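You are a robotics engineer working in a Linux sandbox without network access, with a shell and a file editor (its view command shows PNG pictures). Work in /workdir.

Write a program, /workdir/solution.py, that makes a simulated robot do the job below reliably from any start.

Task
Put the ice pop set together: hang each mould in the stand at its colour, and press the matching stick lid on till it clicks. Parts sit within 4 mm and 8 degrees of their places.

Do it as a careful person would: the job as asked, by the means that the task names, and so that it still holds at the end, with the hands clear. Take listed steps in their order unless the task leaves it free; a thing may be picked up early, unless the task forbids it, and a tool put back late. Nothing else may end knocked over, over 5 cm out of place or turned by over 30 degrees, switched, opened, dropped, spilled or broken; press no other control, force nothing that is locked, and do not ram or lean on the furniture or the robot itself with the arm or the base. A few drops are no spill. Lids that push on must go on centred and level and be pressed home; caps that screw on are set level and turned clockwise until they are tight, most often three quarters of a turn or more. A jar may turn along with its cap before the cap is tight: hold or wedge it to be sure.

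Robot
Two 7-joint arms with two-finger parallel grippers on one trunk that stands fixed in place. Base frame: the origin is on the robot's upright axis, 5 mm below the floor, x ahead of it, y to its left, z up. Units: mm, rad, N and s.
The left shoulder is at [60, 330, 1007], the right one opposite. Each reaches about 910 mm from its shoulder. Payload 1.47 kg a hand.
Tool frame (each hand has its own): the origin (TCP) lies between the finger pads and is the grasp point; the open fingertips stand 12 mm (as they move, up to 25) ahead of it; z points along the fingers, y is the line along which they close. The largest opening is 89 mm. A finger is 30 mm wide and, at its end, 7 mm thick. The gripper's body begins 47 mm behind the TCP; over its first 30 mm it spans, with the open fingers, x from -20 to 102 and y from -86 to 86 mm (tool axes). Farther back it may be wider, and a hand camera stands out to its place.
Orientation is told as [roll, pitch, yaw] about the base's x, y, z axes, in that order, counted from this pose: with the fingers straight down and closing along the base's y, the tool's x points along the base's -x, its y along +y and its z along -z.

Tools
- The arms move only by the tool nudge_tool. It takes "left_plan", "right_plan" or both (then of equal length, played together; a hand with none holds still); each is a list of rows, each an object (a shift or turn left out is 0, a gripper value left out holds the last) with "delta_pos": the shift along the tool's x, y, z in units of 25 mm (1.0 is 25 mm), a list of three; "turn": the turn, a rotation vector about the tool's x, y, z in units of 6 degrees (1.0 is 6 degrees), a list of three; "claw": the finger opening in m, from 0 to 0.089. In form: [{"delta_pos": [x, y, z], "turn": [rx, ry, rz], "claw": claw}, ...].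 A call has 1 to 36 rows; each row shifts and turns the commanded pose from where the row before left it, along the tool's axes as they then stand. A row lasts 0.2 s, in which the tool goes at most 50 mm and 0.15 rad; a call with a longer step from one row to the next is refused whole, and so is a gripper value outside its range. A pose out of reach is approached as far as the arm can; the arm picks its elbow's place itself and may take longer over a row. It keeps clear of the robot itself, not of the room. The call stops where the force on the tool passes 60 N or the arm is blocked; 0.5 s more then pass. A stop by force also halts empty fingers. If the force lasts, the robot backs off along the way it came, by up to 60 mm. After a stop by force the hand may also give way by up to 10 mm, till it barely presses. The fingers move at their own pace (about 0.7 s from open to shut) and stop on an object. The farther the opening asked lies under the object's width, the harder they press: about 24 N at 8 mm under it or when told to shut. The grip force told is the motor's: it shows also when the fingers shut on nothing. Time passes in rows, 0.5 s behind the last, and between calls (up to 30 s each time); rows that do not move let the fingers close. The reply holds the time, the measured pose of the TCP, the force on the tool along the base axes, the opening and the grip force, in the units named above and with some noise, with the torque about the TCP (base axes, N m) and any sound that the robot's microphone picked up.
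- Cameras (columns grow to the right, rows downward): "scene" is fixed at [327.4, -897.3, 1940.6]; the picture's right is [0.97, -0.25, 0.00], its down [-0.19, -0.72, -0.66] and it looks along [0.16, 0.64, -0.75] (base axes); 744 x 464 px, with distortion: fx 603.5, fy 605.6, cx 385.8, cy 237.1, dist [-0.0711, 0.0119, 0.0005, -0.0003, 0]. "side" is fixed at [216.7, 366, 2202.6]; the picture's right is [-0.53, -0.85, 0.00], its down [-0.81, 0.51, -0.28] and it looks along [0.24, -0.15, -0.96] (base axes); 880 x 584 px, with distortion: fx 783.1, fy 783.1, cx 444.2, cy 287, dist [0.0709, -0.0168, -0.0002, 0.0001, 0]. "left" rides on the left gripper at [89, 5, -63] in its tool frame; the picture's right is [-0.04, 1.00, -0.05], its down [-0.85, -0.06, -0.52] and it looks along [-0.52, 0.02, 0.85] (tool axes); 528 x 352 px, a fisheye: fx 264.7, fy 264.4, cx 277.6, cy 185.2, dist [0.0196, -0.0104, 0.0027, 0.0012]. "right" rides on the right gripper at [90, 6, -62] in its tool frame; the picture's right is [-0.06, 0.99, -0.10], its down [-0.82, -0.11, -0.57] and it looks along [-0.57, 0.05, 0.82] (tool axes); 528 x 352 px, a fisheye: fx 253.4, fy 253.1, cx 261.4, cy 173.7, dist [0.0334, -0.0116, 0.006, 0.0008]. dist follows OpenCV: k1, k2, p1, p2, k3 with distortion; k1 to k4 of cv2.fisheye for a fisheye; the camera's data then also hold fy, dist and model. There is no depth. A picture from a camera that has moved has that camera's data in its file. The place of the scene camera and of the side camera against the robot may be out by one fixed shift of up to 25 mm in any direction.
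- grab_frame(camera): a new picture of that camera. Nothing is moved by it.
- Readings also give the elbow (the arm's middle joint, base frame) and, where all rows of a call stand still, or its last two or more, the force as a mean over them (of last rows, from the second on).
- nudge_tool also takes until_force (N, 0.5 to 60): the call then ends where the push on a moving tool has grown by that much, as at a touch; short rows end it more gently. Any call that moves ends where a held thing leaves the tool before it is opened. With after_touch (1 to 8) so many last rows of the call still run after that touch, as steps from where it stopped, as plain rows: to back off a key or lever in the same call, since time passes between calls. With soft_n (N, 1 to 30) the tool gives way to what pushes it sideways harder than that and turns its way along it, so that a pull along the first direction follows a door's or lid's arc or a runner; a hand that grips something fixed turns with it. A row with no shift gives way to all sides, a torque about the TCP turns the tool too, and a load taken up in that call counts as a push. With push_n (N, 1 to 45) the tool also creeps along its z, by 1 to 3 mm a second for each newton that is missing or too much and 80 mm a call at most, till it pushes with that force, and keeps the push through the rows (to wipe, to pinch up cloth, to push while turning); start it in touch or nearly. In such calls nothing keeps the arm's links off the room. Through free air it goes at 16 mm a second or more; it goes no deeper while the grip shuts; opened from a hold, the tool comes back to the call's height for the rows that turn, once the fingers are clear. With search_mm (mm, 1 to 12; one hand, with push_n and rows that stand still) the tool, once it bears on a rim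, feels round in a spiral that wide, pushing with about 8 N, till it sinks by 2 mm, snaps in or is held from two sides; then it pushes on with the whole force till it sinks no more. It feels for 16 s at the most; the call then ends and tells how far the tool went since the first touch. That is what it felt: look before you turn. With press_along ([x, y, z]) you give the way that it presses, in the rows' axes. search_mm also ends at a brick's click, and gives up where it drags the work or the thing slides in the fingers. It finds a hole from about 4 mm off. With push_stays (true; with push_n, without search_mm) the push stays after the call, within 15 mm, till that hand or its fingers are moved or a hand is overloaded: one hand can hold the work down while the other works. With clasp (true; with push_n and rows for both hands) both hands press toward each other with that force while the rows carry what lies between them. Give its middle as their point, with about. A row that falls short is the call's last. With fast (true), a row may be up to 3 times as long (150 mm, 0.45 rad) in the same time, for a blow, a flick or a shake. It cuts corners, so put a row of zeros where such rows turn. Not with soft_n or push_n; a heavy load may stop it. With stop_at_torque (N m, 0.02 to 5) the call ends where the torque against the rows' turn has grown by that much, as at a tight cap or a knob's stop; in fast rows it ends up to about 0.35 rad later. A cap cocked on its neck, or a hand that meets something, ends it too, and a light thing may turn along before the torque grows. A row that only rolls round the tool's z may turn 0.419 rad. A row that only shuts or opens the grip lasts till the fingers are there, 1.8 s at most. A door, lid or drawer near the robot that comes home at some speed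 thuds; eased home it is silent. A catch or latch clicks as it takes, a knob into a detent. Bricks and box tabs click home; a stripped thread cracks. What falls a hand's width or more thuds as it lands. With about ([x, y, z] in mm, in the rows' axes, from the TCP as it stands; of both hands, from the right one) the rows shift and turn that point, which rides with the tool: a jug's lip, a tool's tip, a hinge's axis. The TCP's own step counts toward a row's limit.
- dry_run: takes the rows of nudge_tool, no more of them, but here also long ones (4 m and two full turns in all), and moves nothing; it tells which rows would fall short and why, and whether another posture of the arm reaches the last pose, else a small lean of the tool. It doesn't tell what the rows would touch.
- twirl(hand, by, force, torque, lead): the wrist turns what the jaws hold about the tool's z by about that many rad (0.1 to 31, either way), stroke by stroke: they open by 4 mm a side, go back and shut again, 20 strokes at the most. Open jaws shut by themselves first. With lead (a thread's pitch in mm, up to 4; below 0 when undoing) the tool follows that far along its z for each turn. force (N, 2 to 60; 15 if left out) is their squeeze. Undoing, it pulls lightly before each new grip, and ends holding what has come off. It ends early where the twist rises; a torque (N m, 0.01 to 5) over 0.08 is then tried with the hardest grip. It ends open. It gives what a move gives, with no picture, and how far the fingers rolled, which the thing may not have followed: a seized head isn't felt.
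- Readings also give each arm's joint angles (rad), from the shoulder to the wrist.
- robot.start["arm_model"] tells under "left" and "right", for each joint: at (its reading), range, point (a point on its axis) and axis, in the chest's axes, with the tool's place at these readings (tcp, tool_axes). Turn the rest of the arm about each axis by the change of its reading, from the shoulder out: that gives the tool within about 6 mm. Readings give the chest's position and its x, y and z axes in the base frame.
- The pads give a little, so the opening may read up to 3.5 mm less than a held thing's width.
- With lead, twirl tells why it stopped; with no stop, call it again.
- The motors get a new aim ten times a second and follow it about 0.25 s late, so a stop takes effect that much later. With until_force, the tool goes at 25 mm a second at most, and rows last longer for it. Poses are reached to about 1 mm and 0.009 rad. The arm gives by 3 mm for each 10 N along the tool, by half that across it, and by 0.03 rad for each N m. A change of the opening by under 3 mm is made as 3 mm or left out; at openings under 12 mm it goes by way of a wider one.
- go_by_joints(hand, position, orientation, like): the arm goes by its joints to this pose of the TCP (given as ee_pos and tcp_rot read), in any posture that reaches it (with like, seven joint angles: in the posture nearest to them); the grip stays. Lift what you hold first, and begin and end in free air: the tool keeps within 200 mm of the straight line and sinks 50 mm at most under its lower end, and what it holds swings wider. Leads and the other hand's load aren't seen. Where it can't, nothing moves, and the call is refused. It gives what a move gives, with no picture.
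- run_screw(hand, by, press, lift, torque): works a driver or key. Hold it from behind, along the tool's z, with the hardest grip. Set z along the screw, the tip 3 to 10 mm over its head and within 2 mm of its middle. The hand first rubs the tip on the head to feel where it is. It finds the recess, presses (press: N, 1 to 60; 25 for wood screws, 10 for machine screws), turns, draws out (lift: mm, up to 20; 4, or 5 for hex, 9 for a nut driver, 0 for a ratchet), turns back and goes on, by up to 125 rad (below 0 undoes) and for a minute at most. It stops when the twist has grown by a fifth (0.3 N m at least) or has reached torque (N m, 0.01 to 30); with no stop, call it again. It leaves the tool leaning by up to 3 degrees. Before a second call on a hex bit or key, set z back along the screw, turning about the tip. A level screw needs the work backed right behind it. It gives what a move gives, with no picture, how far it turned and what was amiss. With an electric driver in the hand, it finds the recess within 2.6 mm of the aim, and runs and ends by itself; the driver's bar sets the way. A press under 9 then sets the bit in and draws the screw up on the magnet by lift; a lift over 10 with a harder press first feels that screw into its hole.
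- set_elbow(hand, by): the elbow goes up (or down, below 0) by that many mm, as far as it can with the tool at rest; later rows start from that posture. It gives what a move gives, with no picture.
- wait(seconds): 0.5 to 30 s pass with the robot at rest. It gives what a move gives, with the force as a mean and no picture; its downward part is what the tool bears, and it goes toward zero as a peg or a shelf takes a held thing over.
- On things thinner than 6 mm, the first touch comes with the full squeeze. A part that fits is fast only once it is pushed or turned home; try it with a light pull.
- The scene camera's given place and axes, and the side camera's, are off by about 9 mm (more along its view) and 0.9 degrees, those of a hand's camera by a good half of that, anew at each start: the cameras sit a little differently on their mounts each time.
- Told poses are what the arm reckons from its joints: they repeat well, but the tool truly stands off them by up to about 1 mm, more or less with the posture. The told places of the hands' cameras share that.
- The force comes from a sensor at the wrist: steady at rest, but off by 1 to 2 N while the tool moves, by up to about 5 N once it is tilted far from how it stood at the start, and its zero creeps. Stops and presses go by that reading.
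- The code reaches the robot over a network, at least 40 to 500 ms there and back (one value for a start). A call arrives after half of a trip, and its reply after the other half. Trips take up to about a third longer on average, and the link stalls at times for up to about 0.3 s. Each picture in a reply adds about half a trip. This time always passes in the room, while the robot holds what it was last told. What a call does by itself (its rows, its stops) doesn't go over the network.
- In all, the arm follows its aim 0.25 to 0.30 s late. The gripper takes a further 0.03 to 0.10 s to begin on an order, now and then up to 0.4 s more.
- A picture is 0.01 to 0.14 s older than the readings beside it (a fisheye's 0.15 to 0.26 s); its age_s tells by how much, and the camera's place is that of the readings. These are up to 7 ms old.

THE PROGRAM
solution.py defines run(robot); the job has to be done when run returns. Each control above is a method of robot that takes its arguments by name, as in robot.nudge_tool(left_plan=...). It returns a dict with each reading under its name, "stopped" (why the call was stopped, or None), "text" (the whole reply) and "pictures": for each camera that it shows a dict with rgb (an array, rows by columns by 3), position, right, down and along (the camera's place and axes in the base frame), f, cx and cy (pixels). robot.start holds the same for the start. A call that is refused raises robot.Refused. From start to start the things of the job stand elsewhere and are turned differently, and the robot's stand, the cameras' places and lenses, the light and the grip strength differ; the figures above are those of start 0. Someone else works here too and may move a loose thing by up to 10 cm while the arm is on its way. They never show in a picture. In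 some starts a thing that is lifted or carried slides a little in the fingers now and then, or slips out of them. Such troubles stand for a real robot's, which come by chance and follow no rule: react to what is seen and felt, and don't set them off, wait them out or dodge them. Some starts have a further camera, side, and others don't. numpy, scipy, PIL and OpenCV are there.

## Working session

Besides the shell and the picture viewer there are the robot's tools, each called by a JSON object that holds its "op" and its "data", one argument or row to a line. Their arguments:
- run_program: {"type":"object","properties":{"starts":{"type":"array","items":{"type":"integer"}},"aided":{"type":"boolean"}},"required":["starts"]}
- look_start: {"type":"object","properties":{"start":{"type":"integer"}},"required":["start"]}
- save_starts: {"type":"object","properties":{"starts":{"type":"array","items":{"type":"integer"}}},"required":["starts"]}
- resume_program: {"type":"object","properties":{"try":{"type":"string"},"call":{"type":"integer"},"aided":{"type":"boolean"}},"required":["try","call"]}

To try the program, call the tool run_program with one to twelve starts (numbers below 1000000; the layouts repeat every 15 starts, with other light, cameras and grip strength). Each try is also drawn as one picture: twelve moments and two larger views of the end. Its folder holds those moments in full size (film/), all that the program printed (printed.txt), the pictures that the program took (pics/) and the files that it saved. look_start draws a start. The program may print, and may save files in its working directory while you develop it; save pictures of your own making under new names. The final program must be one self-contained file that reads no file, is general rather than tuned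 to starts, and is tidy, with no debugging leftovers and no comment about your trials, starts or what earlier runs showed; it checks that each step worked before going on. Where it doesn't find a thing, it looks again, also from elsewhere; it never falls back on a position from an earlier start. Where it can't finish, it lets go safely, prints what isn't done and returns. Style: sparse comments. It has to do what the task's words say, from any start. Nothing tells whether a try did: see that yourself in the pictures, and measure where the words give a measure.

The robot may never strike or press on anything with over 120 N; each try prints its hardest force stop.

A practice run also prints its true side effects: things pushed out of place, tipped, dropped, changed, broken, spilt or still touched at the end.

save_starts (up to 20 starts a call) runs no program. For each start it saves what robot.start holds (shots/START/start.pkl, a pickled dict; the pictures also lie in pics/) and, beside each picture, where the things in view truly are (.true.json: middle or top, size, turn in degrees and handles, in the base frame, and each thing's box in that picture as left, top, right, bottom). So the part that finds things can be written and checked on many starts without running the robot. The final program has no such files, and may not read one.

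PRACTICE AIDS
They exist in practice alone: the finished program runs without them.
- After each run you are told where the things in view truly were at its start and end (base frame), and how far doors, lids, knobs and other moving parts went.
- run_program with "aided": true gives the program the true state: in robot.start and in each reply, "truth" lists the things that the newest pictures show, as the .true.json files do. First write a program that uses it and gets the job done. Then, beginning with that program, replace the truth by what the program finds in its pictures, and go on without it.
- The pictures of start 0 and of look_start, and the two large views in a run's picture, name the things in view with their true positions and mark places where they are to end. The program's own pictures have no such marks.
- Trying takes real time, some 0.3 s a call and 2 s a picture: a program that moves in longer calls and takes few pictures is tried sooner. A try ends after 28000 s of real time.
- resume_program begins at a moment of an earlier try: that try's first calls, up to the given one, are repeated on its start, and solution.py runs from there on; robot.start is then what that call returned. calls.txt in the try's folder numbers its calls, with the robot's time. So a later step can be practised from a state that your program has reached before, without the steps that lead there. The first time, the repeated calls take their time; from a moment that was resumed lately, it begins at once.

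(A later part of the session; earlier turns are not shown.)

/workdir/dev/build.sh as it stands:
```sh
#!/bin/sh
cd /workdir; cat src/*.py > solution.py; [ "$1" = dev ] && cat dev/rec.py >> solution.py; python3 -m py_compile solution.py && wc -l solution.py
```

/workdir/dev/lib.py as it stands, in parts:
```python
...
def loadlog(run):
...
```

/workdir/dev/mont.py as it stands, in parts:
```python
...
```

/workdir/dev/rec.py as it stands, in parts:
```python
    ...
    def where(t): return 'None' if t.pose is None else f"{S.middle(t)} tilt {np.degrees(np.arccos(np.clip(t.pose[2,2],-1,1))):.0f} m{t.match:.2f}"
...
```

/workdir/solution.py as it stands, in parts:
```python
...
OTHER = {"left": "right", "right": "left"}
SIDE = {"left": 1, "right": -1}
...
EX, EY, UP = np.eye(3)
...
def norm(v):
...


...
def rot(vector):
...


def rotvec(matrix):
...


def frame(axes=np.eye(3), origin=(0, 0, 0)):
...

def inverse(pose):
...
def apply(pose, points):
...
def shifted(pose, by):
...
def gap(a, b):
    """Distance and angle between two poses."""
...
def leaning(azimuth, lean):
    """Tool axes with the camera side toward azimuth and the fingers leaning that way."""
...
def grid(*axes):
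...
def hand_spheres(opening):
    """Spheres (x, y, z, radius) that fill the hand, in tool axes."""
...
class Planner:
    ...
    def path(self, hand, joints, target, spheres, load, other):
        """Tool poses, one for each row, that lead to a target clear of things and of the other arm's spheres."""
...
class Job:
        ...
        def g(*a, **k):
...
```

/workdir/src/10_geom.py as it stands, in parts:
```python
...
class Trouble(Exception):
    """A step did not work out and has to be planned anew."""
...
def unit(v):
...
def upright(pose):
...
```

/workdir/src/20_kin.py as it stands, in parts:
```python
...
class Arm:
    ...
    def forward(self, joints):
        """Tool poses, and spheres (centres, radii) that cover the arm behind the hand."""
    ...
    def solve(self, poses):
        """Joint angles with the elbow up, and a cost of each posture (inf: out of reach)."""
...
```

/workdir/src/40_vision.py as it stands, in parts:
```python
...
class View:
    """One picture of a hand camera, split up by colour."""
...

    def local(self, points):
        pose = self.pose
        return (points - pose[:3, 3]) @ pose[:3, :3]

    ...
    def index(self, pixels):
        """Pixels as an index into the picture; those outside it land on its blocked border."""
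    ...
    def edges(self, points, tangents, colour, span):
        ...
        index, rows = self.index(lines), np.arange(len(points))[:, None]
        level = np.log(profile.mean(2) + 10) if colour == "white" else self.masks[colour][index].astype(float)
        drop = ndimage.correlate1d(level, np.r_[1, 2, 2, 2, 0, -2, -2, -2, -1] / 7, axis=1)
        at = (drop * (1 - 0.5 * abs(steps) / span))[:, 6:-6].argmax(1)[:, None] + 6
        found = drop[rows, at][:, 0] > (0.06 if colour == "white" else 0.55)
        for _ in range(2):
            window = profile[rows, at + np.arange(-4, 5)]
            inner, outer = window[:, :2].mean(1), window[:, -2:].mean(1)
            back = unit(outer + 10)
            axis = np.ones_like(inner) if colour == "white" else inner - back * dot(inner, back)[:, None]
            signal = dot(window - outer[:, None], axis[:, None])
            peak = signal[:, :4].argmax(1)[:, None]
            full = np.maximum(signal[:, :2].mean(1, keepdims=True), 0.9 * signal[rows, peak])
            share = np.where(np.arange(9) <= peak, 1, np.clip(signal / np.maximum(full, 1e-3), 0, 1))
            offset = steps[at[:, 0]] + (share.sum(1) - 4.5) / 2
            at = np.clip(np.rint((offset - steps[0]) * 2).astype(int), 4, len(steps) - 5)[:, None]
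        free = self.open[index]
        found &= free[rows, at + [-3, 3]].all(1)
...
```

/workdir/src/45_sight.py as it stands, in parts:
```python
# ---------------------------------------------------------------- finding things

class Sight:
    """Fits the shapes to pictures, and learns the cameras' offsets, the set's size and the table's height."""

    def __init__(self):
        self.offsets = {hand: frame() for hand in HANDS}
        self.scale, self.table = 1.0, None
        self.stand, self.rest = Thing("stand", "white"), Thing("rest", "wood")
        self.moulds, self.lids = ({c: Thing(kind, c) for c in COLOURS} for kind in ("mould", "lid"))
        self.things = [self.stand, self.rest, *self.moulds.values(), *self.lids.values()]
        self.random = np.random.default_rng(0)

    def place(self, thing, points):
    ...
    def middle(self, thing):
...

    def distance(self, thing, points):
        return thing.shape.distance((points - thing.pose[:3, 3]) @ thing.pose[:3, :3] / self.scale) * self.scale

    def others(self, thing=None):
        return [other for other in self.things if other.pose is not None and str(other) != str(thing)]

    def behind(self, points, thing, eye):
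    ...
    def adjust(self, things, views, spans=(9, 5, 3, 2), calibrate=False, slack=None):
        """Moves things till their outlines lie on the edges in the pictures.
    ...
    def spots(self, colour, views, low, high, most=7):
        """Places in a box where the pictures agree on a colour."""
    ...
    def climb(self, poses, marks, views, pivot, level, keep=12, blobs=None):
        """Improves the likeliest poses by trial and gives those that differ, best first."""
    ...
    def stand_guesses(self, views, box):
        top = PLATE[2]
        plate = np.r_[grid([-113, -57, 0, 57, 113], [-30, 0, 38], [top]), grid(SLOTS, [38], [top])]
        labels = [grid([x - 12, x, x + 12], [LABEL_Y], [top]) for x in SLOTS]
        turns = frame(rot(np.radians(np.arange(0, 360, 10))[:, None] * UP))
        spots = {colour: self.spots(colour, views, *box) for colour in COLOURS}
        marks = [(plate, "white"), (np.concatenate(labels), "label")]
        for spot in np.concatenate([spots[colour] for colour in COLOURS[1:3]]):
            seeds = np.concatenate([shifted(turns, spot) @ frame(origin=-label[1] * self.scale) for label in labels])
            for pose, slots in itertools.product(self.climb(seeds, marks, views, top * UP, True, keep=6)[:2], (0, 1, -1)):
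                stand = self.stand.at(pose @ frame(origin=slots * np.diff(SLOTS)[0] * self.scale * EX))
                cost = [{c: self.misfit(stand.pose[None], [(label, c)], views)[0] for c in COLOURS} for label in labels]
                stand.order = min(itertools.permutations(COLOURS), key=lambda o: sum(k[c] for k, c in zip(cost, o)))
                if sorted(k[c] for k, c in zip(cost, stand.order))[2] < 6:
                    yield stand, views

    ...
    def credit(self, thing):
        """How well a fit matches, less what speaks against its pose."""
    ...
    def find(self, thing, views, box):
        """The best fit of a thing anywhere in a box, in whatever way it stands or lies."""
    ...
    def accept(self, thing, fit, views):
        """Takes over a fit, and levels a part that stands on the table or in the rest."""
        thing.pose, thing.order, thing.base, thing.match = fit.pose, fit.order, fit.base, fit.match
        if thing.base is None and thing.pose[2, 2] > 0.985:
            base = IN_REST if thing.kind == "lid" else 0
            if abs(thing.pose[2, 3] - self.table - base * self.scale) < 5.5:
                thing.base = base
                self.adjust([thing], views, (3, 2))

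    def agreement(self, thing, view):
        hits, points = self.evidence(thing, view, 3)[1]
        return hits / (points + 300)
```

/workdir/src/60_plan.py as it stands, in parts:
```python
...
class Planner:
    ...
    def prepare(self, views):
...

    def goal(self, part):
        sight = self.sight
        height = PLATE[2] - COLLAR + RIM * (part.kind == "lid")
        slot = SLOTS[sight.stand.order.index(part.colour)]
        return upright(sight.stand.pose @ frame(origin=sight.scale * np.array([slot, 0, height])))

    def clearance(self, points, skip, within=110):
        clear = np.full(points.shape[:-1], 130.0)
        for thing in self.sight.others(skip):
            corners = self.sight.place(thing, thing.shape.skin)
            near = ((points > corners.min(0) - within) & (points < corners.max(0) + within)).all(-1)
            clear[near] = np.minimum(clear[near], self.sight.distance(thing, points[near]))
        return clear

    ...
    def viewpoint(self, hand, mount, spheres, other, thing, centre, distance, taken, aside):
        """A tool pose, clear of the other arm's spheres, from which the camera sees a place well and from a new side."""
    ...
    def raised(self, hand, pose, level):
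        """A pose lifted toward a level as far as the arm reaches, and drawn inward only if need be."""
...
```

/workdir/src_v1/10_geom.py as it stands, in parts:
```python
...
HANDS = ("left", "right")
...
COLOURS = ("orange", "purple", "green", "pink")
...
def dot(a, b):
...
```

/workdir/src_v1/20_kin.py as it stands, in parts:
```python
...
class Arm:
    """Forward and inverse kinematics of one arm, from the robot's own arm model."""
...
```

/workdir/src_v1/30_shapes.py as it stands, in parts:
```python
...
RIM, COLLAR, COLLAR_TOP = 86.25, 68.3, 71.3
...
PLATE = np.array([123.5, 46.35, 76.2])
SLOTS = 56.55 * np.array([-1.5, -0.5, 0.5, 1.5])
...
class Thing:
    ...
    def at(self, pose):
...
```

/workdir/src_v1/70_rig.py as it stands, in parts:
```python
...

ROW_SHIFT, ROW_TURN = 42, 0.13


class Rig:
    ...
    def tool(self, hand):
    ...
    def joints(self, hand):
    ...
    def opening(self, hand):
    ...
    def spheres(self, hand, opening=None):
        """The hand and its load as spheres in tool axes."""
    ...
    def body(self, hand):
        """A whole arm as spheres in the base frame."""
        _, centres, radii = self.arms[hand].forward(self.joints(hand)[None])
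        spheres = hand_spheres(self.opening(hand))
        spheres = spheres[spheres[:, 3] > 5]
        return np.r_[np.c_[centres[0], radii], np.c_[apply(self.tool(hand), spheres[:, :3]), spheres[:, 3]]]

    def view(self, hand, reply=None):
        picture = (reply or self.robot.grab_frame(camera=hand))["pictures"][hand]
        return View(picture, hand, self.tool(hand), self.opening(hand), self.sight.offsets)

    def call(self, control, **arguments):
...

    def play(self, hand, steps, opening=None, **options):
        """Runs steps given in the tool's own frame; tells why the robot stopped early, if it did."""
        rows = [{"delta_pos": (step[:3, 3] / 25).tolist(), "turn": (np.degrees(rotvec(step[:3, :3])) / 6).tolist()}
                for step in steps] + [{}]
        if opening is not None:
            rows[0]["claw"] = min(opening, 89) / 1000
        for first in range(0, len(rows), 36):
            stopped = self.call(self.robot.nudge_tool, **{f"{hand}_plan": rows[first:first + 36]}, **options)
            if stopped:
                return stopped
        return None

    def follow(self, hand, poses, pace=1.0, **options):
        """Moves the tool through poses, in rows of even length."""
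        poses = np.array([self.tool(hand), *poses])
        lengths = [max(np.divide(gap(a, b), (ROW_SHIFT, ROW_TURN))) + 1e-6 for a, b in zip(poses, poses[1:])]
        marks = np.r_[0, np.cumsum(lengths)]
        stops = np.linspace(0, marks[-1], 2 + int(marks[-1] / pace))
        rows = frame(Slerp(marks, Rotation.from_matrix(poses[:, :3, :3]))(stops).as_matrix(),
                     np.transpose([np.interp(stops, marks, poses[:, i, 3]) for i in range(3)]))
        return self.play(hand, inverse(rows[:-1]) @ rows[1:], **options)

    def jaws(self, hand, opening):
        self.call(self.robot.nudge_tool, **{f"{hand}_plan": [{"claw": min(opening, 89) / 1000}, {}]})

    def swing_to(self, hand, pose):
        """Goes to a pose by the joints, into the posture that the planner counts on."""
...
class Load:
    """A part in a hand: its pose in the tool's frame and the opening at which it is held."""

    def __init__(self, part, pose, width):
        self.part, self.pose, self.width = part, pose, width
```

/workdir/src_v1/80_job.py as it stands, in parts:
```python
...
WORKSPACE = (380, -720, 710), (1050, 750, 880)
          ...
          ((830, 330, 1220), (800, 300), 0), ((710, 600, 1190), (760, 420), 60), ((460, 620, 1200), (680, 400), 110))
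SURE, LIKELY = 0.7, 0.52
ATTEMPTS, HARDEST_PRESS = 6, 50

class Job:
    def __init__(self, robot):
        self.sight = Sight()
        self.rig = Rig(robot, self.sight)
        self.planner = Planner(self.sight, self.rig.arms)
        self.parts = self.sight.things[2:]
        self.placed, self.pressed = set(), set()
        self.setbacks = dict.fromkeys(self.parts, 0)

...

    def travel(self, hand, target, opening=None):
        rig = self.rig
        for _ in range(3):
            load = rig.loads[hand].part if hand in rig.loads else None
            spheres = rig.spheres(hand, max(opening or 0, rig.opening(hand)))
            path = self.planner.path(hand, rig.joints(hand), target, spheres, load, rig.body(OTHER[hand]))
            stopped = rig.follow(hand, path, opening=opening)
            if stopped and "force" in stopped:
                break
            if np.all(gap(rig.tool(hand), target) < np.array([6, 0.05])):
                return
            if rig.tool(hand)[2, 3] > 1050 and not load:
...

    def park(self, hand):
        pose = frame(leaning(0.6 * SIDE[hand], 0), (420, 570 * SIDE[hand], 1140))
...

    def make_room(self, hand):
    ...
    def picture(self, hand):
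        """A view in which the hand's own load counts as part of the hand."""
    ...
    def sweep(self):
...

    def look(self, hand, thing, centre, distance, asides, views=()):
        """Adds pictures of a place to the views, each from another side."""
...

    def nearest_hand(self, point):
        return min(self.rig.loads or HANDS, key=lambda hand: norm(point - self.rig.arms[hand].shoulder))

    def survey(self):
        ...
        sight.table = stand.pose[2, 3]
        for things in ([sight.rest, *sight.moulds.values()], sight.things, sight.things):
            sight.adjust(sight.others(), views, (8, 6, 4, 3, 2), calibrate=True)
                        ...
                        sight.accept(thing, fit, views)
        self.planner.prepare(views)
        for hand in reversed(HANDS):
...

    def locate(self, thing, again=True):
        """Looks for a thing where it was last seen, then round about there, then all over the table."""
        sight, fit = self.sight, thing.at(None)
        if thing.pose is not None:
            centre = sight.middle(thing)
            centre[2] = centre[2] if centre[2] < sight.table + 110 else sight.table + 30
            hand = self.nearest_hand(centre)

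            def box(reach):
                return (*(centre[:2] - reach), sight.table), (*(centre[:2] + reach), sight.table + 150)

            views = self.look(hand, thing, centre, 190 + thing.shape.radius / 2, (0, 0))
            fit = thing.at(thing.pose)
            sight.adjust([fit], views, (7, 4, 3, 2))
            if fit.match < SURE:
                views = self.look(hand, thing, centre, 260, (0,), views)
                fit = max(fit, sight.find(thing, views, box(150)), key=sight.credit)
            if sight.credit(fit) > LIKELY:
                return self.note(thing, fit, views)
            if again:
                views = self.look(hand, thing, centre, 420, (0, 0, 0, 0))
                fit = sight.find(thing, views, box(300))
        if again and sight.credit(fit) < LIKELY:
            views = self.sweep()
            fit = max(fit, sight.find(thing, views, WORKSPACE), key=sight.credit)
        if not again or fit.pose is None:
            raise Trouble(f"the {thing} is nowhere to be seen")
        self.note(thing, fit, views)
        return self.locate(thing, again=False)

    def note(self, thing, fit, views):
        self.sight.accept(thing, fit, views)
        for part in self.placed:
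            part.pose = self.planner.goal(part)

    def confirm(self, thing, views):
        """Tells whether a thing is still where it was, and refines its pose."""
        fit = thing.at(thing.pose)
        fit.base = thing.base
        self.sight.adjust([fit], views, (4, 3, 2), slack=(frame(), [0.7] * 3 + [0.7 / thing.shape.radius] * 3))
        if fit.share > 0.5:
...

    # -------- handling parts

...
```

View /workdir/view/a.png

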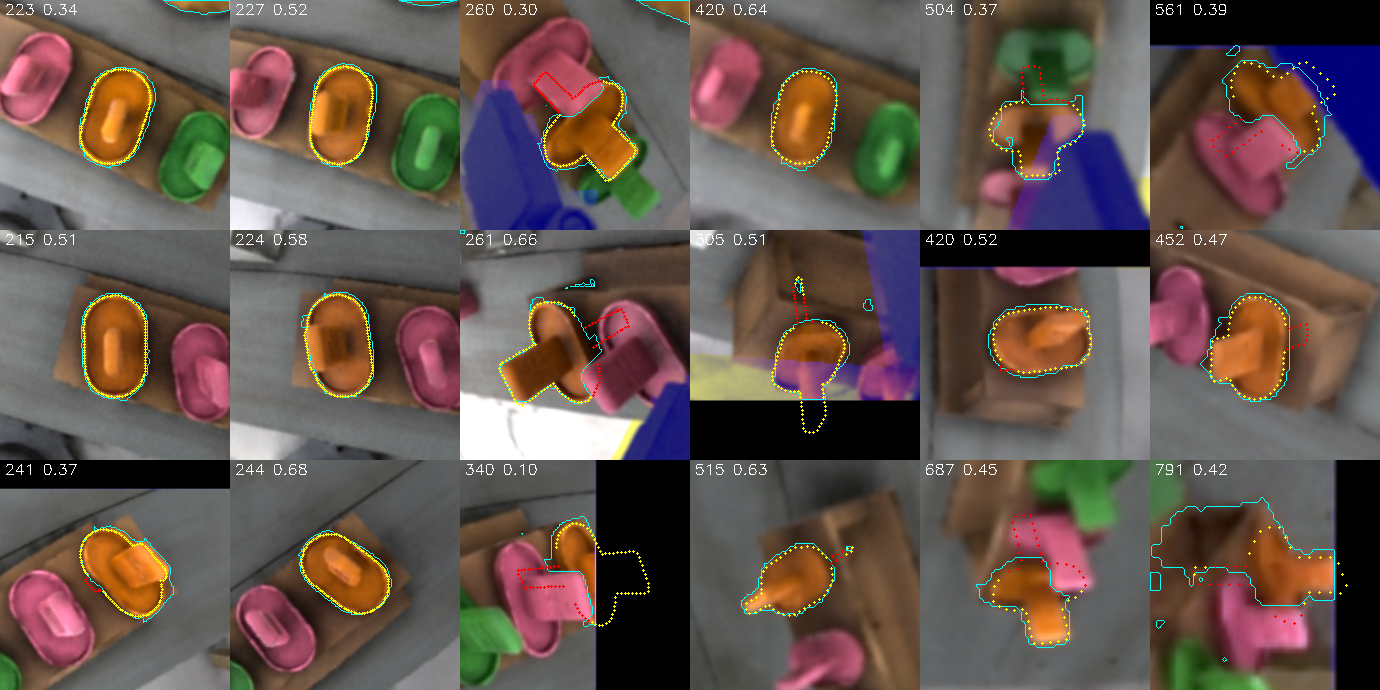

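```bash
cd /workdir && python3 - <<'EOF'
p='src/40_vision.py'; s=open(p).read()
s=s.replace('''            back = unit(outer + 10)
''','''            akin = dot(*(unit(side - side.mean(1, keepdims=True)) for side in (inner, outer))) > 0.93
            back = unit(np.where(akin[:, None], 1, outer + 10))
''')
open(p,'w').write(s)
EOF
export OMP_NUM_THREADS=1; (python3 dev/t_vis.py 105 106 107 108 109 110 > /tmp/a.txt 2>&1 & python3 dev/t_vis.py 111 112 113 116 118 119 > /tmp/b.txt 2>&1; wait); cat /tmp/a.txt /tmp/b.txt | cut -c1-92
```

```text
== 105 [ 0.59 22.67  0.87] dz 1.3 [0.95 0.73 0.96 0.92 0.96 0.82 0.83 0.93 0.91 0.92] [0.95 
== 106 [ 0.58 20.78  0.85] dz 0.9 [0.91 0.7  0.95 0.88 0.82 0.95 0.81 0.74 0.88 0.94] [0.91 
   orange lid 0.81 0.82 [ 1.37  0.22 -2.65 -0.18  0.95]
== 107 [ 0.55 19.76  0.83] dz 0.2 [0.97 0.79 0.95 0.92 0.94 0.93 0.66 0.91 0.92 0.83] [0.97 
== 108 [ 0.54 21.26  0.75] dz 2.1 [0.97 0.98 0.92 0.93 0.86 0.89 0.82 0.95 0.91 0.91] [0.97 
   green lid 0.91 0.91 [ 0.19  0.54  0.38 73.49  0.73]
== 109 [ 0.56 20.04  0.88] dz -0.9 [0.95 0.86 0.95 0.89 0.95 0.93 0.79 0.92 0.94 0.92] [0.95
== 110 [ 0.55 24.73  0.81] dz 0.0 [0.87 0.79 0.96 0.92 0.88 0.94 0.72 0.88 0.86 0.83] [0.88 
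== 111 [ 0.57 21.8   0.78] dz 1.6 [0.97 0.69 0.97 0.92 0.96 0.95 0.76 0.92 0.88 0.93] [0.97 
== 112 [ 0.57 22.74  0.87] dz 2.9 [0.93 0.67 0.97 0.92 0.96 0.95 0.69 0.92 0.84 0.83] [0.94 
== 113 [ 0.57 22.05  0.88] dz 1.5 [0.87 0.76 0.92 0.89 0.86 0.95 0.79 0.91 0.92 0.89] [0.87 
== 116 [ 0.55 23.03  0.91] dz 1.1 [0.92 0.72 0.96 0.94 0.92 0.96 0.78 0.9  0.88 0.82] [0.92 
== 118 [ 0.57 25.07  0.92] dz 3.8 [0.68 0.48 0.79 0.67 0.83 0.86 0.49 0.89 0.69 0.75] [0.97 
== 119 [ 0.55 20.65  0.91] dz -0.6 [0.94 0.9  0.95 0.94 0.95 0.95 0.84 0.91 0.89 0.88] [0.94
```

```bash
cd /workdir && sed -n '165,167p;233,239p' runs/006_start111/calls.txt | cut -c1-260; cat > dev/t.py <<'EOF'
exec(open('/workdir/dev/lib.py').read())
L=loadlog('006'); arms={h:Arm(L['start'],h) for h in HANDS}
for i in (58,59,78,79,80,81):
    e=L['pics'][i-1]; print(i,e['hand'],e['by'],e['call'],e['tool'][:3,3],e['tool'][:3,2],arms[e['hand']].solve(e['tool'][None]))
EOF
python3 dev/t.py
```

```text
165 338.4 s nudge_tool
166 339.9 s set_elbow
167 341.8 s nudge_tool
233 470.4 s nudge_tool
234 471.3 s set_elbow
235 472.5 s nudge_tool
236 473.4 s set_elbow
237 474.5 s nudge_tool
238 475.5 s set_elbow
239 477.2 s nudge_tool
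58 right picture 164 [ 682.3 -139.7  921.9] [ 0.31  0.6  -0.74] (array([[-0.22,  0.46,  0.46,  1.82,  0.75,  0.58,  0.62]]), array([0.09]))
59 right grasp 168 [ 673.1 -119.8  809.6] [ 0.19  0.41 -0.89] (array([[ 0.07,  0.64,  0.22,  1.75,  0.48,  0.53, -1.29]]), array([0.07]))
78 right picture 228 [ 530.4  -21.7 1084.5] [ 0.41  0.19 -0.89] (array([[ 0.47, -0.06,  0.13,  1.94, -0.1 ,  0.8 ,  0.08]]), array([0.]))
79 right picture 230 [ 586.4 -224.1  992.1] [ 0.22  0.64 -0.74] (array([[-1.2 ,  0.17,  1.22,  2.07,  0.71,  0.88,  0.47]]), array([0.07]))
80 right picture 232 [437.4 207.5 968.3] [ 0.67 -0.45 -0.59] (array([[ 1.33,  0.89, -0.14,  0.96, -0.79,  1.59,  0.42]]), array([0.62]))
81 left picture 245 [503.2 210.8 890. ] [ 0.19 -0.05 -0.98] (array([[ 0.25, -0.05,  0.01,  2.4 ,  0.  ,  0.59, -0.01]]), array([0.]))
```

```bash
cd /workdir && python3 - <<'EOF'
p='src/70_rig.py'; s=open(p).read()
old=s[s.index('    def follow('):s.index('    def jaws(')]
new='''    def follow(self, hand, *legs, pace=1.0, **options):
        """Moves the tool through legs of poses, each in rows of even length."""
        rows = [self.tool(hand)]
        for leg in legs:
            poses = np.array([rows[-1], *leg])
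            lengths = [max(np.divide(gap(a, b), (ROW_SHIFT, ROW_TURN))) + 1e-6 for a, b in zip(poses, poses[1:])]
            marks = np.r_[0, np.cumsum(lengths)]
            stops = np.linspace(0, marks[-1], 2 + int(marks[-1] / pace))[1:]
            rows.extend(frame(Slerp(marks, Rotation.from_matrix(poses[:, :3, :3]))(stops).as_matrix(),
                              np.transpose([np.interp(stops, marks, poses[:, i, 3]) for i in range(3)])))
        return self.play(hand, inverse(rows[:-1]) @ rows[1:], **options)

'''
s=s.replace(old,new)
s=s.replace('''        spheres = spheres[spheres[:, 3] > 5]
''','''        spheres = spheres[spheres[:, 3] > 2] + [0, 0, 0, 2]
''')
s=s.replace('''        return View(picture, hand, self.tool(hand), self.opening(hand), self.sight.offsets)
''','''        view = View(picture, hand, self.tool(hand), self.opening(hand), self.sight.offsets)
        view.block(self.body(OTHER[hand]))
        return view
''')
s=s.replace('''    """A part in a hand: its pose in the tool's frame and the opening at which it is held."""

    def __init__(self, part, pose, width):
        self.part, self.pose, self.width = part, pose, width
''','''    """A part in a hand: its pose in the tool's frame, as it is and as it was taken, and the opening that holds it."""

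    def __init__(self, part, pose, width):
        self.part, self.pose, self.taken, self.width = part, pose, pose, width

    def slid(self, x=0, z=0, turn=0):
        """The pose after a further slide along the pads."""
        pads = frame(origin=(0, 0, 15))
        so_far = inverse(pads) @ self.pose @ inverse(self.taken) @ pads
        slide = frame(rot((rotvec(so_far[:3, :3]) + turn) * EY), so_far[:3, 3] * [1, 0, 1] + [x, 0, z])
        return pads @ slide @ inverse(pads) @ self.taken
''')
open(p,'w').write(s)

p='src/40_vision.py'; s=open(p).read()
s=s.replace('''    def local(self, points):
''','''    def block(self, spheres):
        height, width = self.open.shape
        rays = self.rays(grid(np.arange(0.5, height, 2), np.arange(0.5, width, 2))[:, ::-1]).astype(np.float32)
        centres = self.local(spheres[:, :3])
        hit = rays @ unit(centres).T.astype(np.float32) > np.sqrt(1 - np.minimum(spheres[:, 3] / norm(centres), 0.9) ** 2)
        self.open &= ~hit.any(1).reshape(height // 2, -1).repeat(2, 0).repeat(2, 1)

    def local(self, points):
''')
open(p,'w').write(s)
EOF
cat > dev/exp_travel.py <<'EOF'

import pickle
np.set_printoptions(precision=2, suppress=True, linewidth=200)
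def run(robot):
    job=Job(robot); rig=job.rig; P=job.planner; R=np.random.default_rng(1); log=[]
    for hand in HANDS:
        rig.follow(hand, [shifted(rig.tool(hand), (1160 - rig.tool(hand)[2, 3]) * UP)])
    home={h:frame(leaning(0.6 * SIDE[h], 0), (420, 570 * SIDE[h], 1140)) for h in HANDS}
    for hand in sorted(HANDS, key=lambda hand: -SIDE[hand] * rig.tool(hand)[1, 3]): rig.swing_to(hand, home[hand])
    for hand in HANDS:
        arm=rig.arms[hand]; k=0
        while k<70:
            t=frame(rot(R.uniform(-3.2,3.2)*UP)@rot(R.uniform(0,1.0)*EX)@leaning(R.uniform(-3.2,3.2),0),(R.uniform(420,720),SIDE[hand]*R.uniform(-250,500),R.uniform(980,1080)))
            q,c=arm.solve(t[None])
            if c[0]>1.5 or apply(t,hand_spheres(60)[:,:3])[:,0].max()>760: continue
            k+=1; q0=rig.joints(hand); t0=rig.tool(hand)
            legs=P.path(hand,rig.tool(hand),t,rig.spheres(hand),None,rig.body(OTHER[hand]))
            st=rig.follow(hand,*legs); g=gap(rig.tool(hand),t)
            log.append(dict(hand=hand,q0=q0,t0=t0,legs=legs,q=rig.joints(hand),t=rig.tool(hand),want=q[0],c=c[0],st=st,text=rig.state['text']))
            if st or g[0]>6 or g[1]>0.05:
                st2=rig.follow(hand,[shifted(rig.tool(hand),20*UP)]); log[-1]['after']=rig.tool(hand)
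                rig.swing_to(hand,home[hand])
        rig.swing_to(hand,home[hand])
    pickle.dump(log,open('travel.pkl','wb'))
EOF
dev/build.sh && cat dev/exp_travel.py >> solution.py
```

```text
1691 solution.py
```

{"op": "run_program", "data": {
  "starts": [111],
  "aided": true
}}

```text
start 111: the program ran to its end; ended at 780 s after 169 calls; force stops 0; side effects: none; picture: runs/007_start111/film.png
truly, at the start (base frame, mm): mould stand middle [623.0, 19.0, 766.0], turned 90.0 degrees; orange ice pop mould middle [721.0, 176.0, 771.0], turned 95.0 degrees; purple ice pop mould middle [702.0, 288.0, 771.0], turned 12.0 degrees; green ice pop mould middle [836.0, 254.0, 771.0], turned 132.0 degrees; pink ice pop mould middle [553.0, 197.0, 771.0], turned -92.0 degrees; orange stick lid middle [628.0, -269.0, 793.0], turned 93.0 degrees; purple stick lid middle [624.0, -322.0, 793.0], turned -102.0 degrees; green stick lid middle [588.0, -463.0, 744.0], turned -53.0 degrees; pink stick lid middle [631.0, -215.0, 793.0], turned -93.0 degrees; plastic beaker middle [543.0, 410.0, 783.0], turned 25.0 degrees; wooden lid rest middle [626.0, -295.0, 761.0], turned -93.0 degrees
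truly, at the end (base frame, mm): mould stand middle [623.0, 19.0, 766.0], turned 90.0 degrees; orange ice pop mould middle [721.0, 176.0, 771.0], turned 95.0 degrees; purple ice pop mould middle [702.0, 288.0, 771.0], turned 12.0 degrees; green ice pop mould middle [836.0, 254.0, 771.0], turned 132.0 degrees; pink ice pop mould middle [553.0, 197.0, 771.0], turned -92.0 degrees; orange stick lid middle [628.0, -269.0, 793.0], turned 93.0 degrees; purple stick lid middle [624.0, -322.0, 793.0], turned -102.0 degrees; green stick lid middle [588.0, -463.0, 744.0], turned -53.0 degrees; pink stick lid middle [631.0, -215.0, 793.0], turned -93.0 degrees; plastic beaker middle [543.0, 410.0, 783.0], turned 25.0 degrees
```

```bash
cd /workdir && cat > dev/t.py <<'EOF'
exec(open('/workdir/dev/lib.py').read())
L=pickle.load(open('runs/007_start111/travel.pkl','rb')); st=loadlog('006')['start']; arms={h:Arm(st,h) for h in HANDS}
d=np.array([abs(e['q']-e['want']) for e in L]); print(np.percentile(d,[50,75,90,97],axis=0))
print('err',np.percentile([gap(e['t'],e['legs'][2][-1]) for e in L],[50,90,97],axis=0)*[1,1000])
dd=np.array([np.diff(arms[e['hand']].forward(np.array([e['want'],e['q']]))[1],axis=0)[0,[2,-1]] for e in L]); print('elbow/wrist dist',np.percentile(norm(dd),[50,90,97,100],axis=0).T,'dz min',dd[...,2].min(0))
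for i,e in enumerate(L):
    g=gap(e['t'],e['legs'][2][-1])
    if 'after' in e or d[i,4:].max()>1.3:
        print(i,e['hand'],np.array(g),round(e['c'],2),'q0',e['q0'],'q',e['q'],'want',e['want'])
        if 'after' in e: print('    ',e['st'],e['after'][:3,3]-e['t'][:3,3])
EOF
python3 dev/t.py | cut -c1-330
```

```text
[[0.42 0.07 0.55 0.01 0.23 0.05 0.13]
 [0.91 0.19 1.06 0.03 0.4  0.11 0.26]
 [1.74 0.43 1.65 0.05 0.61 0.21 0.38]
 [2.11 0.73 2.15 0.06 0.79 0.33 0.49]]
err [[0.98 5.08]
 [1.6  7.97]
 [2.11 9.12]]
elbow/wrist dist [[ 40.25 114.48 149.07 264.85]
 [ 10.53  29.55  37.92  92.28]] dz min [-107.45  -24.12]
113 right [53.11  0.2 ] 0.09 q0 [ 1.51 -0.39 -2.07  1.67  0.5   1.67  1.15] q [ 3.06 -0.94 -1.57  1.08 -0.89  1.8   0.42] want [ 0.67  0.46  0.12  1.13 -0.    1.52 -0.11]
     None [-0.1 -0.6  2.9]
```

```bash
cd /workdir && grep -rh "fall short" runs/00[2-5]*/printed.txt | cut -c1-420 | awk 'NR%7==1' | head -8
```

```text
{'stopped': None, 'text': 'left hand would fall short: row 2, 3, 4, 5, 6 (row 2: the arm is stretched; short by 11.0 mm and 0.0 rad; no clear posture reaches the last pose from here)', 'left hand would fall short': 'row 2, 3, 4, 5, 6 (row 2: the arm is stretched; short by 11.0 mm and 0.0 rad; no clear posture reaches the last pose from here)', 'truth': [{'name': 'mould stand', 'centre': [734.0, 114.0, 783.0], 'size':
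```

```bash
cd /workdir && python3 - <<'EOF'
p='src/70_rig.py'; s=open(p).read()
old=s[s.index('    def play('):s.index('    def jaws(')]
new='''    def steps(self, hand, legs, pace):
        """Steps in the tool's own frame that lead through legs of poses, of even length within each leg."""
        rows = [self.tool(hand)]
        for leg in legs:
            poses = np.array([rows[-1], *leg])
            lengths = [max(np.divide(gap(a, b), (ROW_SHIFT, ROW_TURN))) + 1e-6 for a, b in zip(poses, poses[1:])]
            marks = np.r_[0, np.cumsum(lengths)]
            stops = np.linspace(0, marks[-1], 2 + int(marks[-1] / pace))[1:]
            rows.extend(frame(Slerp(marks, Rotation.from_matrix(poses[:, :3, :3]))(stops).as_matrix(),
                              np.transpose([np.interp(stops, marks, poses[:, i, 3]) for i in range(3)])))
        return inverse(rows[:-1]) @ rows[1:]

    def can_follow(self, hand, *legs):
        steps = self.steps(hand, legs, max(1, len(self.steps(hand, legs, 1)) / (MOST_ROWS - len(legs))))
        try:
            reply = self.robot.dry_run(**{f"{hand}_plan": as_rows(steps)})
        except self.robot.Refused:
            return False
        return "short by" not in reply["text"]

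    def play(self, hand, steps, opening=None, **options):
        """Runs steps, and tells why the robot stopped early if it did."""
        rows = as_rows(steps) + [{}]
        if opening is not None:
            rows[0]["claw"] = min(opening, 89) / 1000
        for first in range(0, len(rows), MOST_ROWS):
            stopped = self.call(self.robot.nudge_tool, **{f"{hand}_plan": rows[first:first + MOST_ROWS]}, **options)
            if stopped:
                return stopped
        return None

    def follow(self, hand, *legs, pace=1.0, **options):
        return self.play(hand, self.steps(hand, legs, pace), **options)

'''
s=s.replace(old,new)
s=s.replace('''ROW_SHIFT, ROW_TURN = 42, 0.13
''','''ROW_SHIFT, ROW_TURN, MOST_ROWS = 42, 0.13, 36


def as_rows(steps):
    return [{"delta_pos": (step[:3, 3] / 25).tolist(), "turn": (np.degrees(rotvec(step[:3, :3])) / 6).tolist()}
            for step in steps]
''')
open(p,'w').write(s)
p='dev/exp_travel.py'; s=open(p).read()
s=s.replace("default_rng(1)","default_rng(2)").replace("k<70","k<110")
s=s.replace("            st=rig.follow(hand,*legs);","            dry=robot.dry_run(**{hand+'_plan':as_rows(rig.steps(hand,legs,max(1,len(rig.steps(hand,legs,1))/33)))})['text']\n            st=rig.follow(hand,*legs);")
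s=s.replace("dict(hand=hand,","dict(dry=dry,hand=hand,")
s=s.replace("    pickle.dump(","""    h='left'; rig.follow(h,[frame(leaning(0,0),(700,330,1200))])
    for dx in (220,-30,-30,-100):
        st=rig.follow(h,[shifted(rig.tool(h),dx*EX)]); print(dx,rig.tool(h)[:3,3],st,[k for k in rig.state if not k.startswith(HANDS)], rig.state['text'][-200:] if dx>0 else '')
    pickle.dump(""")
open(p,'w').write(s)
EOF
dev/build.sh && cat dev/exp_travel.py >> solution.py
```

```text
1706 solution.py
```

{"op": "run_program", "data": {
  "starts": [111],
  "aided": true
}}

```text
start 111: the program ran to its end; ended at 1192 s after 477 calls; force stops 0; side effects: none; picture: runs/008_start111/film.png
truly, at the start (base frame, mm): mould stand middle [623.0, 19.0, 766.0], turned 90.0 degrees; orange ice pop mould middle [721.0, 176.0, 771.0], turned 95.0 degrees; purple ice pop mould middle [702.0, 288.0, 771.0], turned 12.0 degrees; green ice pop mould middle [836.0, 254.0, 771.0], turned 132.0 degrees; pink ice pop mould middle [553.0, 197.0, 771.0], turned -92.0 degrees; orange stick lid middle [628.0, -269.0, 793.0], turned 93.0 degrees; purple stick lid middle [624.0, -322.0, 793.0], turned -102.0 degrees; green stick lid middle [588.0, -463.0, 744.0], turned -53.0 degrees; pink stick lid middle [631.0, -215.0, 793.0], turned -93.0 degrees; wooden lid rest middle [626.0, -295.0, 761.0], turned -93.0 degrees
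truly, at the end (base frame, mm): mould stand middle [623.0, 19.0, 766.0], turned 90.0 degrees; orange ice pop mould middle [721.0, 176.0, 771.0], turned 95.0 degrees; purple ice pop mould middle [702.0, 288.0, 771.0], turned 12.0 degrees; green ice pop mould middle [836.0, 254.0, 771.0], turned 132.0 degrees; pink ice pop mould middle [553.0, 197.0, 771.0], turned -92.0 degrees; orange stick lid middle [628.0, -269.0, 793.0], turned 93.0 degrees; purple stick lid middle [624.0, -322.0, 793.0], turned -102.0 degrees; green stick lid middle [588.0, -463.0, 744.0], turned -53.0 degrees; pink stick lid middle [631.0, -215.0, 793.0], turned -93.0 degrees
220 [ 625.1  393.4 1183. ] None ['stopped', 'text', 'clock', 'chest position', 'chest axes', 'truth', 'pictures', 'arm_model'] 
right_elbow: [72.1, -340.0, 1304.0]
left joints allow a turn about the tool's z of: [3.142, -2.967]
chest position: [-0.1, 0.2, 1006.9]
chest axes: [[1.0, 0.0, 0.0], [0.0, 1.0, 0.0], [0.0, 0.0, 1.0]]
-30 [ 595.9  394.1 1182.9] None ['stopped', 'text', 'clock', 'chest position', 'chest axes', 'truth', 'pictures', 'arm_model'] 
-30 [ 565.6  393.5 1183.5] None ['stopped', 'text', 'clock', 'chest position', 'chest axes', 'truth', 'pictures', 'arm_model'] 
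-100 [ 465.5  393.  1183.3] None ['stopped', 'text', 'clock', 'chest position', 'chest axes', 'truth', 'pictures', 'arm_model']
```

```bash
cd /workdir && cat > dev/t.py <<'EOF'
exec(open('/workdir/dev/lib.py').read())
L=pickle.load(open('runs/008_start111/travel.pkl','rb')); print(L[0]['dry'])
for i,e in enumerate(L):
    g=gap(e['t'],e['legs'][2][-1])
    if 'after' in e or e['dry'][6:]!=L[0]['dry'][6:] and e['dry'][7:]!=L[0]['dry'][6:]:
        print(i,e['hand'],np.array(g),round(e['c'],2),'q0',e['q0'],'q',e['q'],'want',e['want']); print('   ',e['dry'])
        if 'after' in e: print('    ',e['st'],e['after'][:3,3]-e['t'][:3,3])
EOF
python3 dev/t.py | cut -c1-300
```

```text
every row is in reach
97 left [18.    0.47] 0.09 q0 [ 2.75 -1.2  -1.26  1.47 -1.12  1.81 -0.8 ] q [ 3.06 -1.   -1.53  1.17 -1.28  2.16 -0.7 ] want [ 0.96  0.59 -0.31  1.18 -0.54  1.74 -0.87]
    left hand would fall short: row 7, 8, 9, 10 (row 7: joint 1 at its end (1 is at the shoulder); short by 5.0 mm and 0.122 rad; another posture of the arm reaches the last pose)
     None [-0.2  0.9  3. ]
```

```bash
cd /workdir && python3 - <<'EOF'
p='src/45_sight.py'; s=open(p).read()
s=s.replace('''        self.things = [self.stand, self.rest, *self.moulds.values(), *self.lids.values()]
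''','''        self.parts = [*self.moulds.values(), *self.lids.values()]
        self.things, self.placed = [self.stand, self.rest, *self.parts], set()
''')
s=s.replace('''        return [other for other in self.things if other.pose is not None and str(other) != str(thing)]
''','''        """All other things with a known pose; what is in the stand moves along with a guess at the stand."""
        others = [other for other in self.things if other.pose is not None and str(other) != str(thing)]
        if str(thing) == "stand" and self.placed:
            move = thing.pose @ inverse(self.stand.pose)
            others = [other.at(move @ other.pose) if other in self.placed else other for other in others]
        return others
''')
s=s.replace('''        spots = {colour: self.spots(colour, views, *box) for colour in COLOURS}
        marks = [(plate, "white"), (np.concatenate(labels), "label")]
        for spot in np.concatenate([spots[colour] for colour in COLOURS[1:3]]):
''','''        if self.stand.pose is not None:
            marks = [(plate, "white"), *zip(labels, self.stand.order)]
            marks += [(grid([x], [-18, 0, 18], [top + 12]), colour) for x, colour in zip(SLOTS, self.stand.order)
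                      if self.moulds[colour] in self.placed]
            steps = range(-144, 145, 16)
            seeds = shifted(self.stand.pose @ turns[np.arange(-5, 6), None], grid(steps, steps, [0])).reshape(-1, 4, 4)
            for pose in self.climb(seeds, marks, views, top * UP, True, keep=8)[:3]:
                yield self.stand.at(pose), views
        marks = [(plate, "white"), (np.concatenate(labels), "label")]
        for spot in np.concatenate([self.spots(colour, views, *box) for colour in ("purple", "green")]):
''')
s=s.replace('''    def agreement(self''','''    def find_all(self, things, views, box):
        """Finds things afresh; where a mould and its lid both fit badly, they may have been taken for each other."""
        def attempt(order):
            for thing in order:
                thing.pose, thing.match = None, 0
            for thing in order:
                fit = self.find(thing, views, box)
                if self.credit(fit) > 0.45:
                    self.accept(thing, fit, views)
            return sum(thing.match for thing in order)

        attempt(things)
        for colour in COLOURS:
            pair = [self.moulds[colour], self.lids[colour]]
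            first = sum(part.match for part in pair)
            if set(pair) <= set(things) and first < 2 * SURE and attempt(pair[::-1]) < first:
                attempt(pair)

    def confirm(self, thing, views, least=0.62):
        """Tells whether a thing is still about where it was, and refines its pose if so."""
        fit = thing.at(thing.pose)
        fit.base = thing.base
        tilt = 0.7 / thing.shape.radius
        self.adjust([fit], views, (6, 4, 3, 2), slack=(frame(), [2, 2, 0.7, tilt, tilt, 3 * tilt]))
        if fit.share > least:
            self.accept(thing, fit, [])
        return fit.share > least

    def refresh(self, views, skip):
        """Follows up any other thing that has visibly left its place."""
        for thing in self.others(skip):
            fit, centre = thing.at(thing.pose), self.middle(thing)
            near = [view for view in views if norm(view.eye - centre) < 480]
            self.adjust([fit], near, (3, 2), slack=(frame(), [1.5] * 3 + [0.03] * 3))
            if thing not in self.placed and fit.share < (SURE if thing is self.stand else 0.35):
                fit = self.find(thing, views, self.around(centre, 140))
                if self.credit(fit) > SURE:
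                    self.accept(thing, fit, views)

    def around(self, centre, reach):
        return (*(centre[:2] - reach), self.table), (*(centre[:2] + reach), self.table + 150)

    def agreement(self''')
s=s.replace('''        """Takes over a fit, and levels a part that stands on the table or in the rest."""
        thing.pose, thing.order, thing.base, thing.match = fit.pose, fit.order, fit.base, fit.match
''','''        """Takes over a fit, and levels a part that stands on the table or in the rest."""
        thing.pose, thing.order, thing.base, thing.match = fit.pose, fit.order, fit.base, fit.match
        for part in self.placed:
            part.pose = self.goal(part)
''')
s=s.replace('''    def distance(self, thing, points):''','''    def goal(self, part):
        height = PLATE[2] - COLLAR + RIM * (part.kind == "lid")
        slot = SLOTS[self.stand.order.index(part.colour)]
        return upright(self.stand.pose @ frame(origin=self.scale * np.array([slot, 0, height])))

    def distance(self, thing, points):''')
s=s.replace('''finding things

class''','''finding things

SURE, LIKELY = 0.7, 0.52


class''')
open(p,'w').write(s)
p='src/60_plan.py'; s=open(p).read()
s=s.replace(s[s.index('    def goal('):s.index('    def clearance(')],'')
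open(p,'w').write(s)

p='src/80_job.py'; s=open(p).read()
s=s.replace("SURE, LIKELY = 0.7, 0.52\n","").replace("self.planner.goal(","self.sight.goal(")
s=s.replace('''        self.parts = self.sight.things[2:]
        self.placed, self.pressed = set(), set()
''','''        self.parts, self.placed = self.sight.parts, self.sight.placed
''')
old=s[s.index('    def travel('):s.index('    def park(')]
new='''    def way_to(self, hand, target, opening=None):
        rig = self.rig
        load = rig.loads[hand].part if hand in rig.loads else None
        spheres = rig.spheres(hand, max(opening or 0, rig.opening(hand)))
        return self.planner.path(hand, rig.tool(hand), target, spheres, load, rig.body(OTHER[hand]))

    def unwind(self, hand, pose):
        """Takes the arm into its usual posture, high above a pose."""
        high = self.planner.raised(hand, pose, 1170)
        legs = self.way_to(hand, high)
        if not self.rig.can_follow(hand, *legs):
            legs = [[self.planner.raised(hand, self.rig.tool(hand), 1170)]]
        self.rig.follow(hand, *legs)
        if min(self.rig.tool(hand)[2, 3], high[2, 3]) > 1020:
            self.rig.swing_to(hand, high)

    def travel(self, hand, target, opening=None, onward=()):
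        """Goes to a pose, in a posture from which the onward poses can be reached too."""
        rig = self.rig
        for spot in (rig.tool(hand), target, None):
            legs = self.way_to(hand, target, opening)
            if rig.can_follow(hand, *legs, [target, *onward]):
                if rig.follow(hand, *legs, opening=opening):
                    break
                if np.all(gap(rig.tool(hand), target) < np.array([8, 0.05])):
                    return
            elif spot is not None:
                with suppress(Trouble):
                    self.unwind(hand, spot)
        raise Trouble(f"the {hand} hand cannot get to where it is needed")

'''
s=s.replace(old,new)
old=s[s.index('    def look('):s.index('    def nearest_hand(')]
new='''    def aim(self, hand, thing, centre, distance, taken, aside=0, other=None):
        rig = self.rig
        opening = None if hand in rig.loads else 60
        other = rig.body(OTHER[hand]) if other is None else other
        self.travel(hand, self.planner.viewpoint(hand, rig.mounts[hand], rig.spheres(hand, opening), other, thing,
                                                 centre, distance, taken, aside), opening)

    def look(self, hand, thing, centre, distance, asides, views=()):
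        """Adds pictures of a place to the views, each from another side."""
        views = list(views)
        self.make_room(hand)
        for aside in asides:
            with suppress(Trouble):
                self.aim(hand, thing, centre, distance, [view.eye for view in views], aside)
            views.append(self.picture(hand))
        return views

'''
s=s.replace(old,new)
old=s[s.index('        for things in ([sight.rest'):s.index('        self.planner.prepare(views)')]
new='''        for things in ([sight.rest, *sight.moulds.values()], [sight.rest, *self.parts]):
            sight.adjust(sight.others(), views, (8, 6, 4, 3, 2), calibrate=True)
            sight.find_all([thing for thing in things if thing.match < SURE + 0.1], views, WORKSPACE)
'''
s=s.replace(old,new)
old=s[s.index('    def locate('):s.index('    # -------- handling parts')]
new='''    def locate(self, thing, again=True):
        """Looks for a thing where it was last seen, then round about there, then all over the table."""
        sight, fit = self.sight, thing.at(None)
        if thing.pose is not None:
            centre = sight.middle(thing)
            hand = self.nearest_hand(centre)
            views = self.look(hand, thing, centre, 190 + thing.shape.radius / 2, (0, 0))
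            fit = thing.at(thing.pose)
            sight.adjust([fit], views, (7, 4, 3, 2))
            if fit.match < SURE:
                views = self.look(hand, thing, centre, 260, (0,), views)
                sight.refresh(views, thing)
                sight.adjust([fit], views, (4, 3, 2))
                fit = max(fit, sight.find(thing, views, sight.around(centre, 150)), key=sight.credit)
            if sight.credit(fit) > LIKELY:
                sight.accept(thing, fit, views)
                sight.refresh(views, thing)
                if not again or norm(sight.middle(thing) - centre) < 60:
                    return
            elif again:
                views = self.look(hand, thing, centre, 420, (0, 0, 0, 0))
                sight.refresh(views, thing)
                fit = sight.find(thing, views, sight.around(centre, 300))
        if again and sight.credit(fit) < LIKELY:
            views = self.sweep()
            sight.refresh(views, thing)
            fit = max(fit, sight.find(thing, views, WORKSPACE), key=sight.credit)
        if not again or fit.pose is None:
            raise Trouble(f"the {thing} is nowhere to be seen")
        sight.accept(thing, fit, views)
        self.locate(thing, again=False)

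    def inspect(self, hand, views):
        """Measures how far the load has slid in the fingers."""
        load, tool = self.rig.loads[hand], self.rig.tool(hand)
        slides = grid([0, -12, 12], [0, -12, 12], [0, -0.35, 0.35])
        best = load.part.at(None)
        for slide in slides[np.argsort(norm(slides * [1, 1, 40]))]:
            fit = load.part.at(tool @ load.slid(*slide))
            self.sight.adjust([fit], views, (8, 6, 4, 3, 2, 1.5), slack=(tool, [3, 1, 3, 0.015, 0.1, 0.015]))
            best = max(best, fit, key=lambda twin: twin.match)
            if best.share > SURE and best.match > LIKELY:
                break
        if best.share < 0.5:
            raise Trouble(f"the {load.part} cannot be made out in the {hand} hand")
        load.pose, load.part.pose = inverse(tool) @ best.pose, best.pose

'''
s=s.replace(old,new)
open(p,'w').write(s)
EOF
```

```text
(no output)
```

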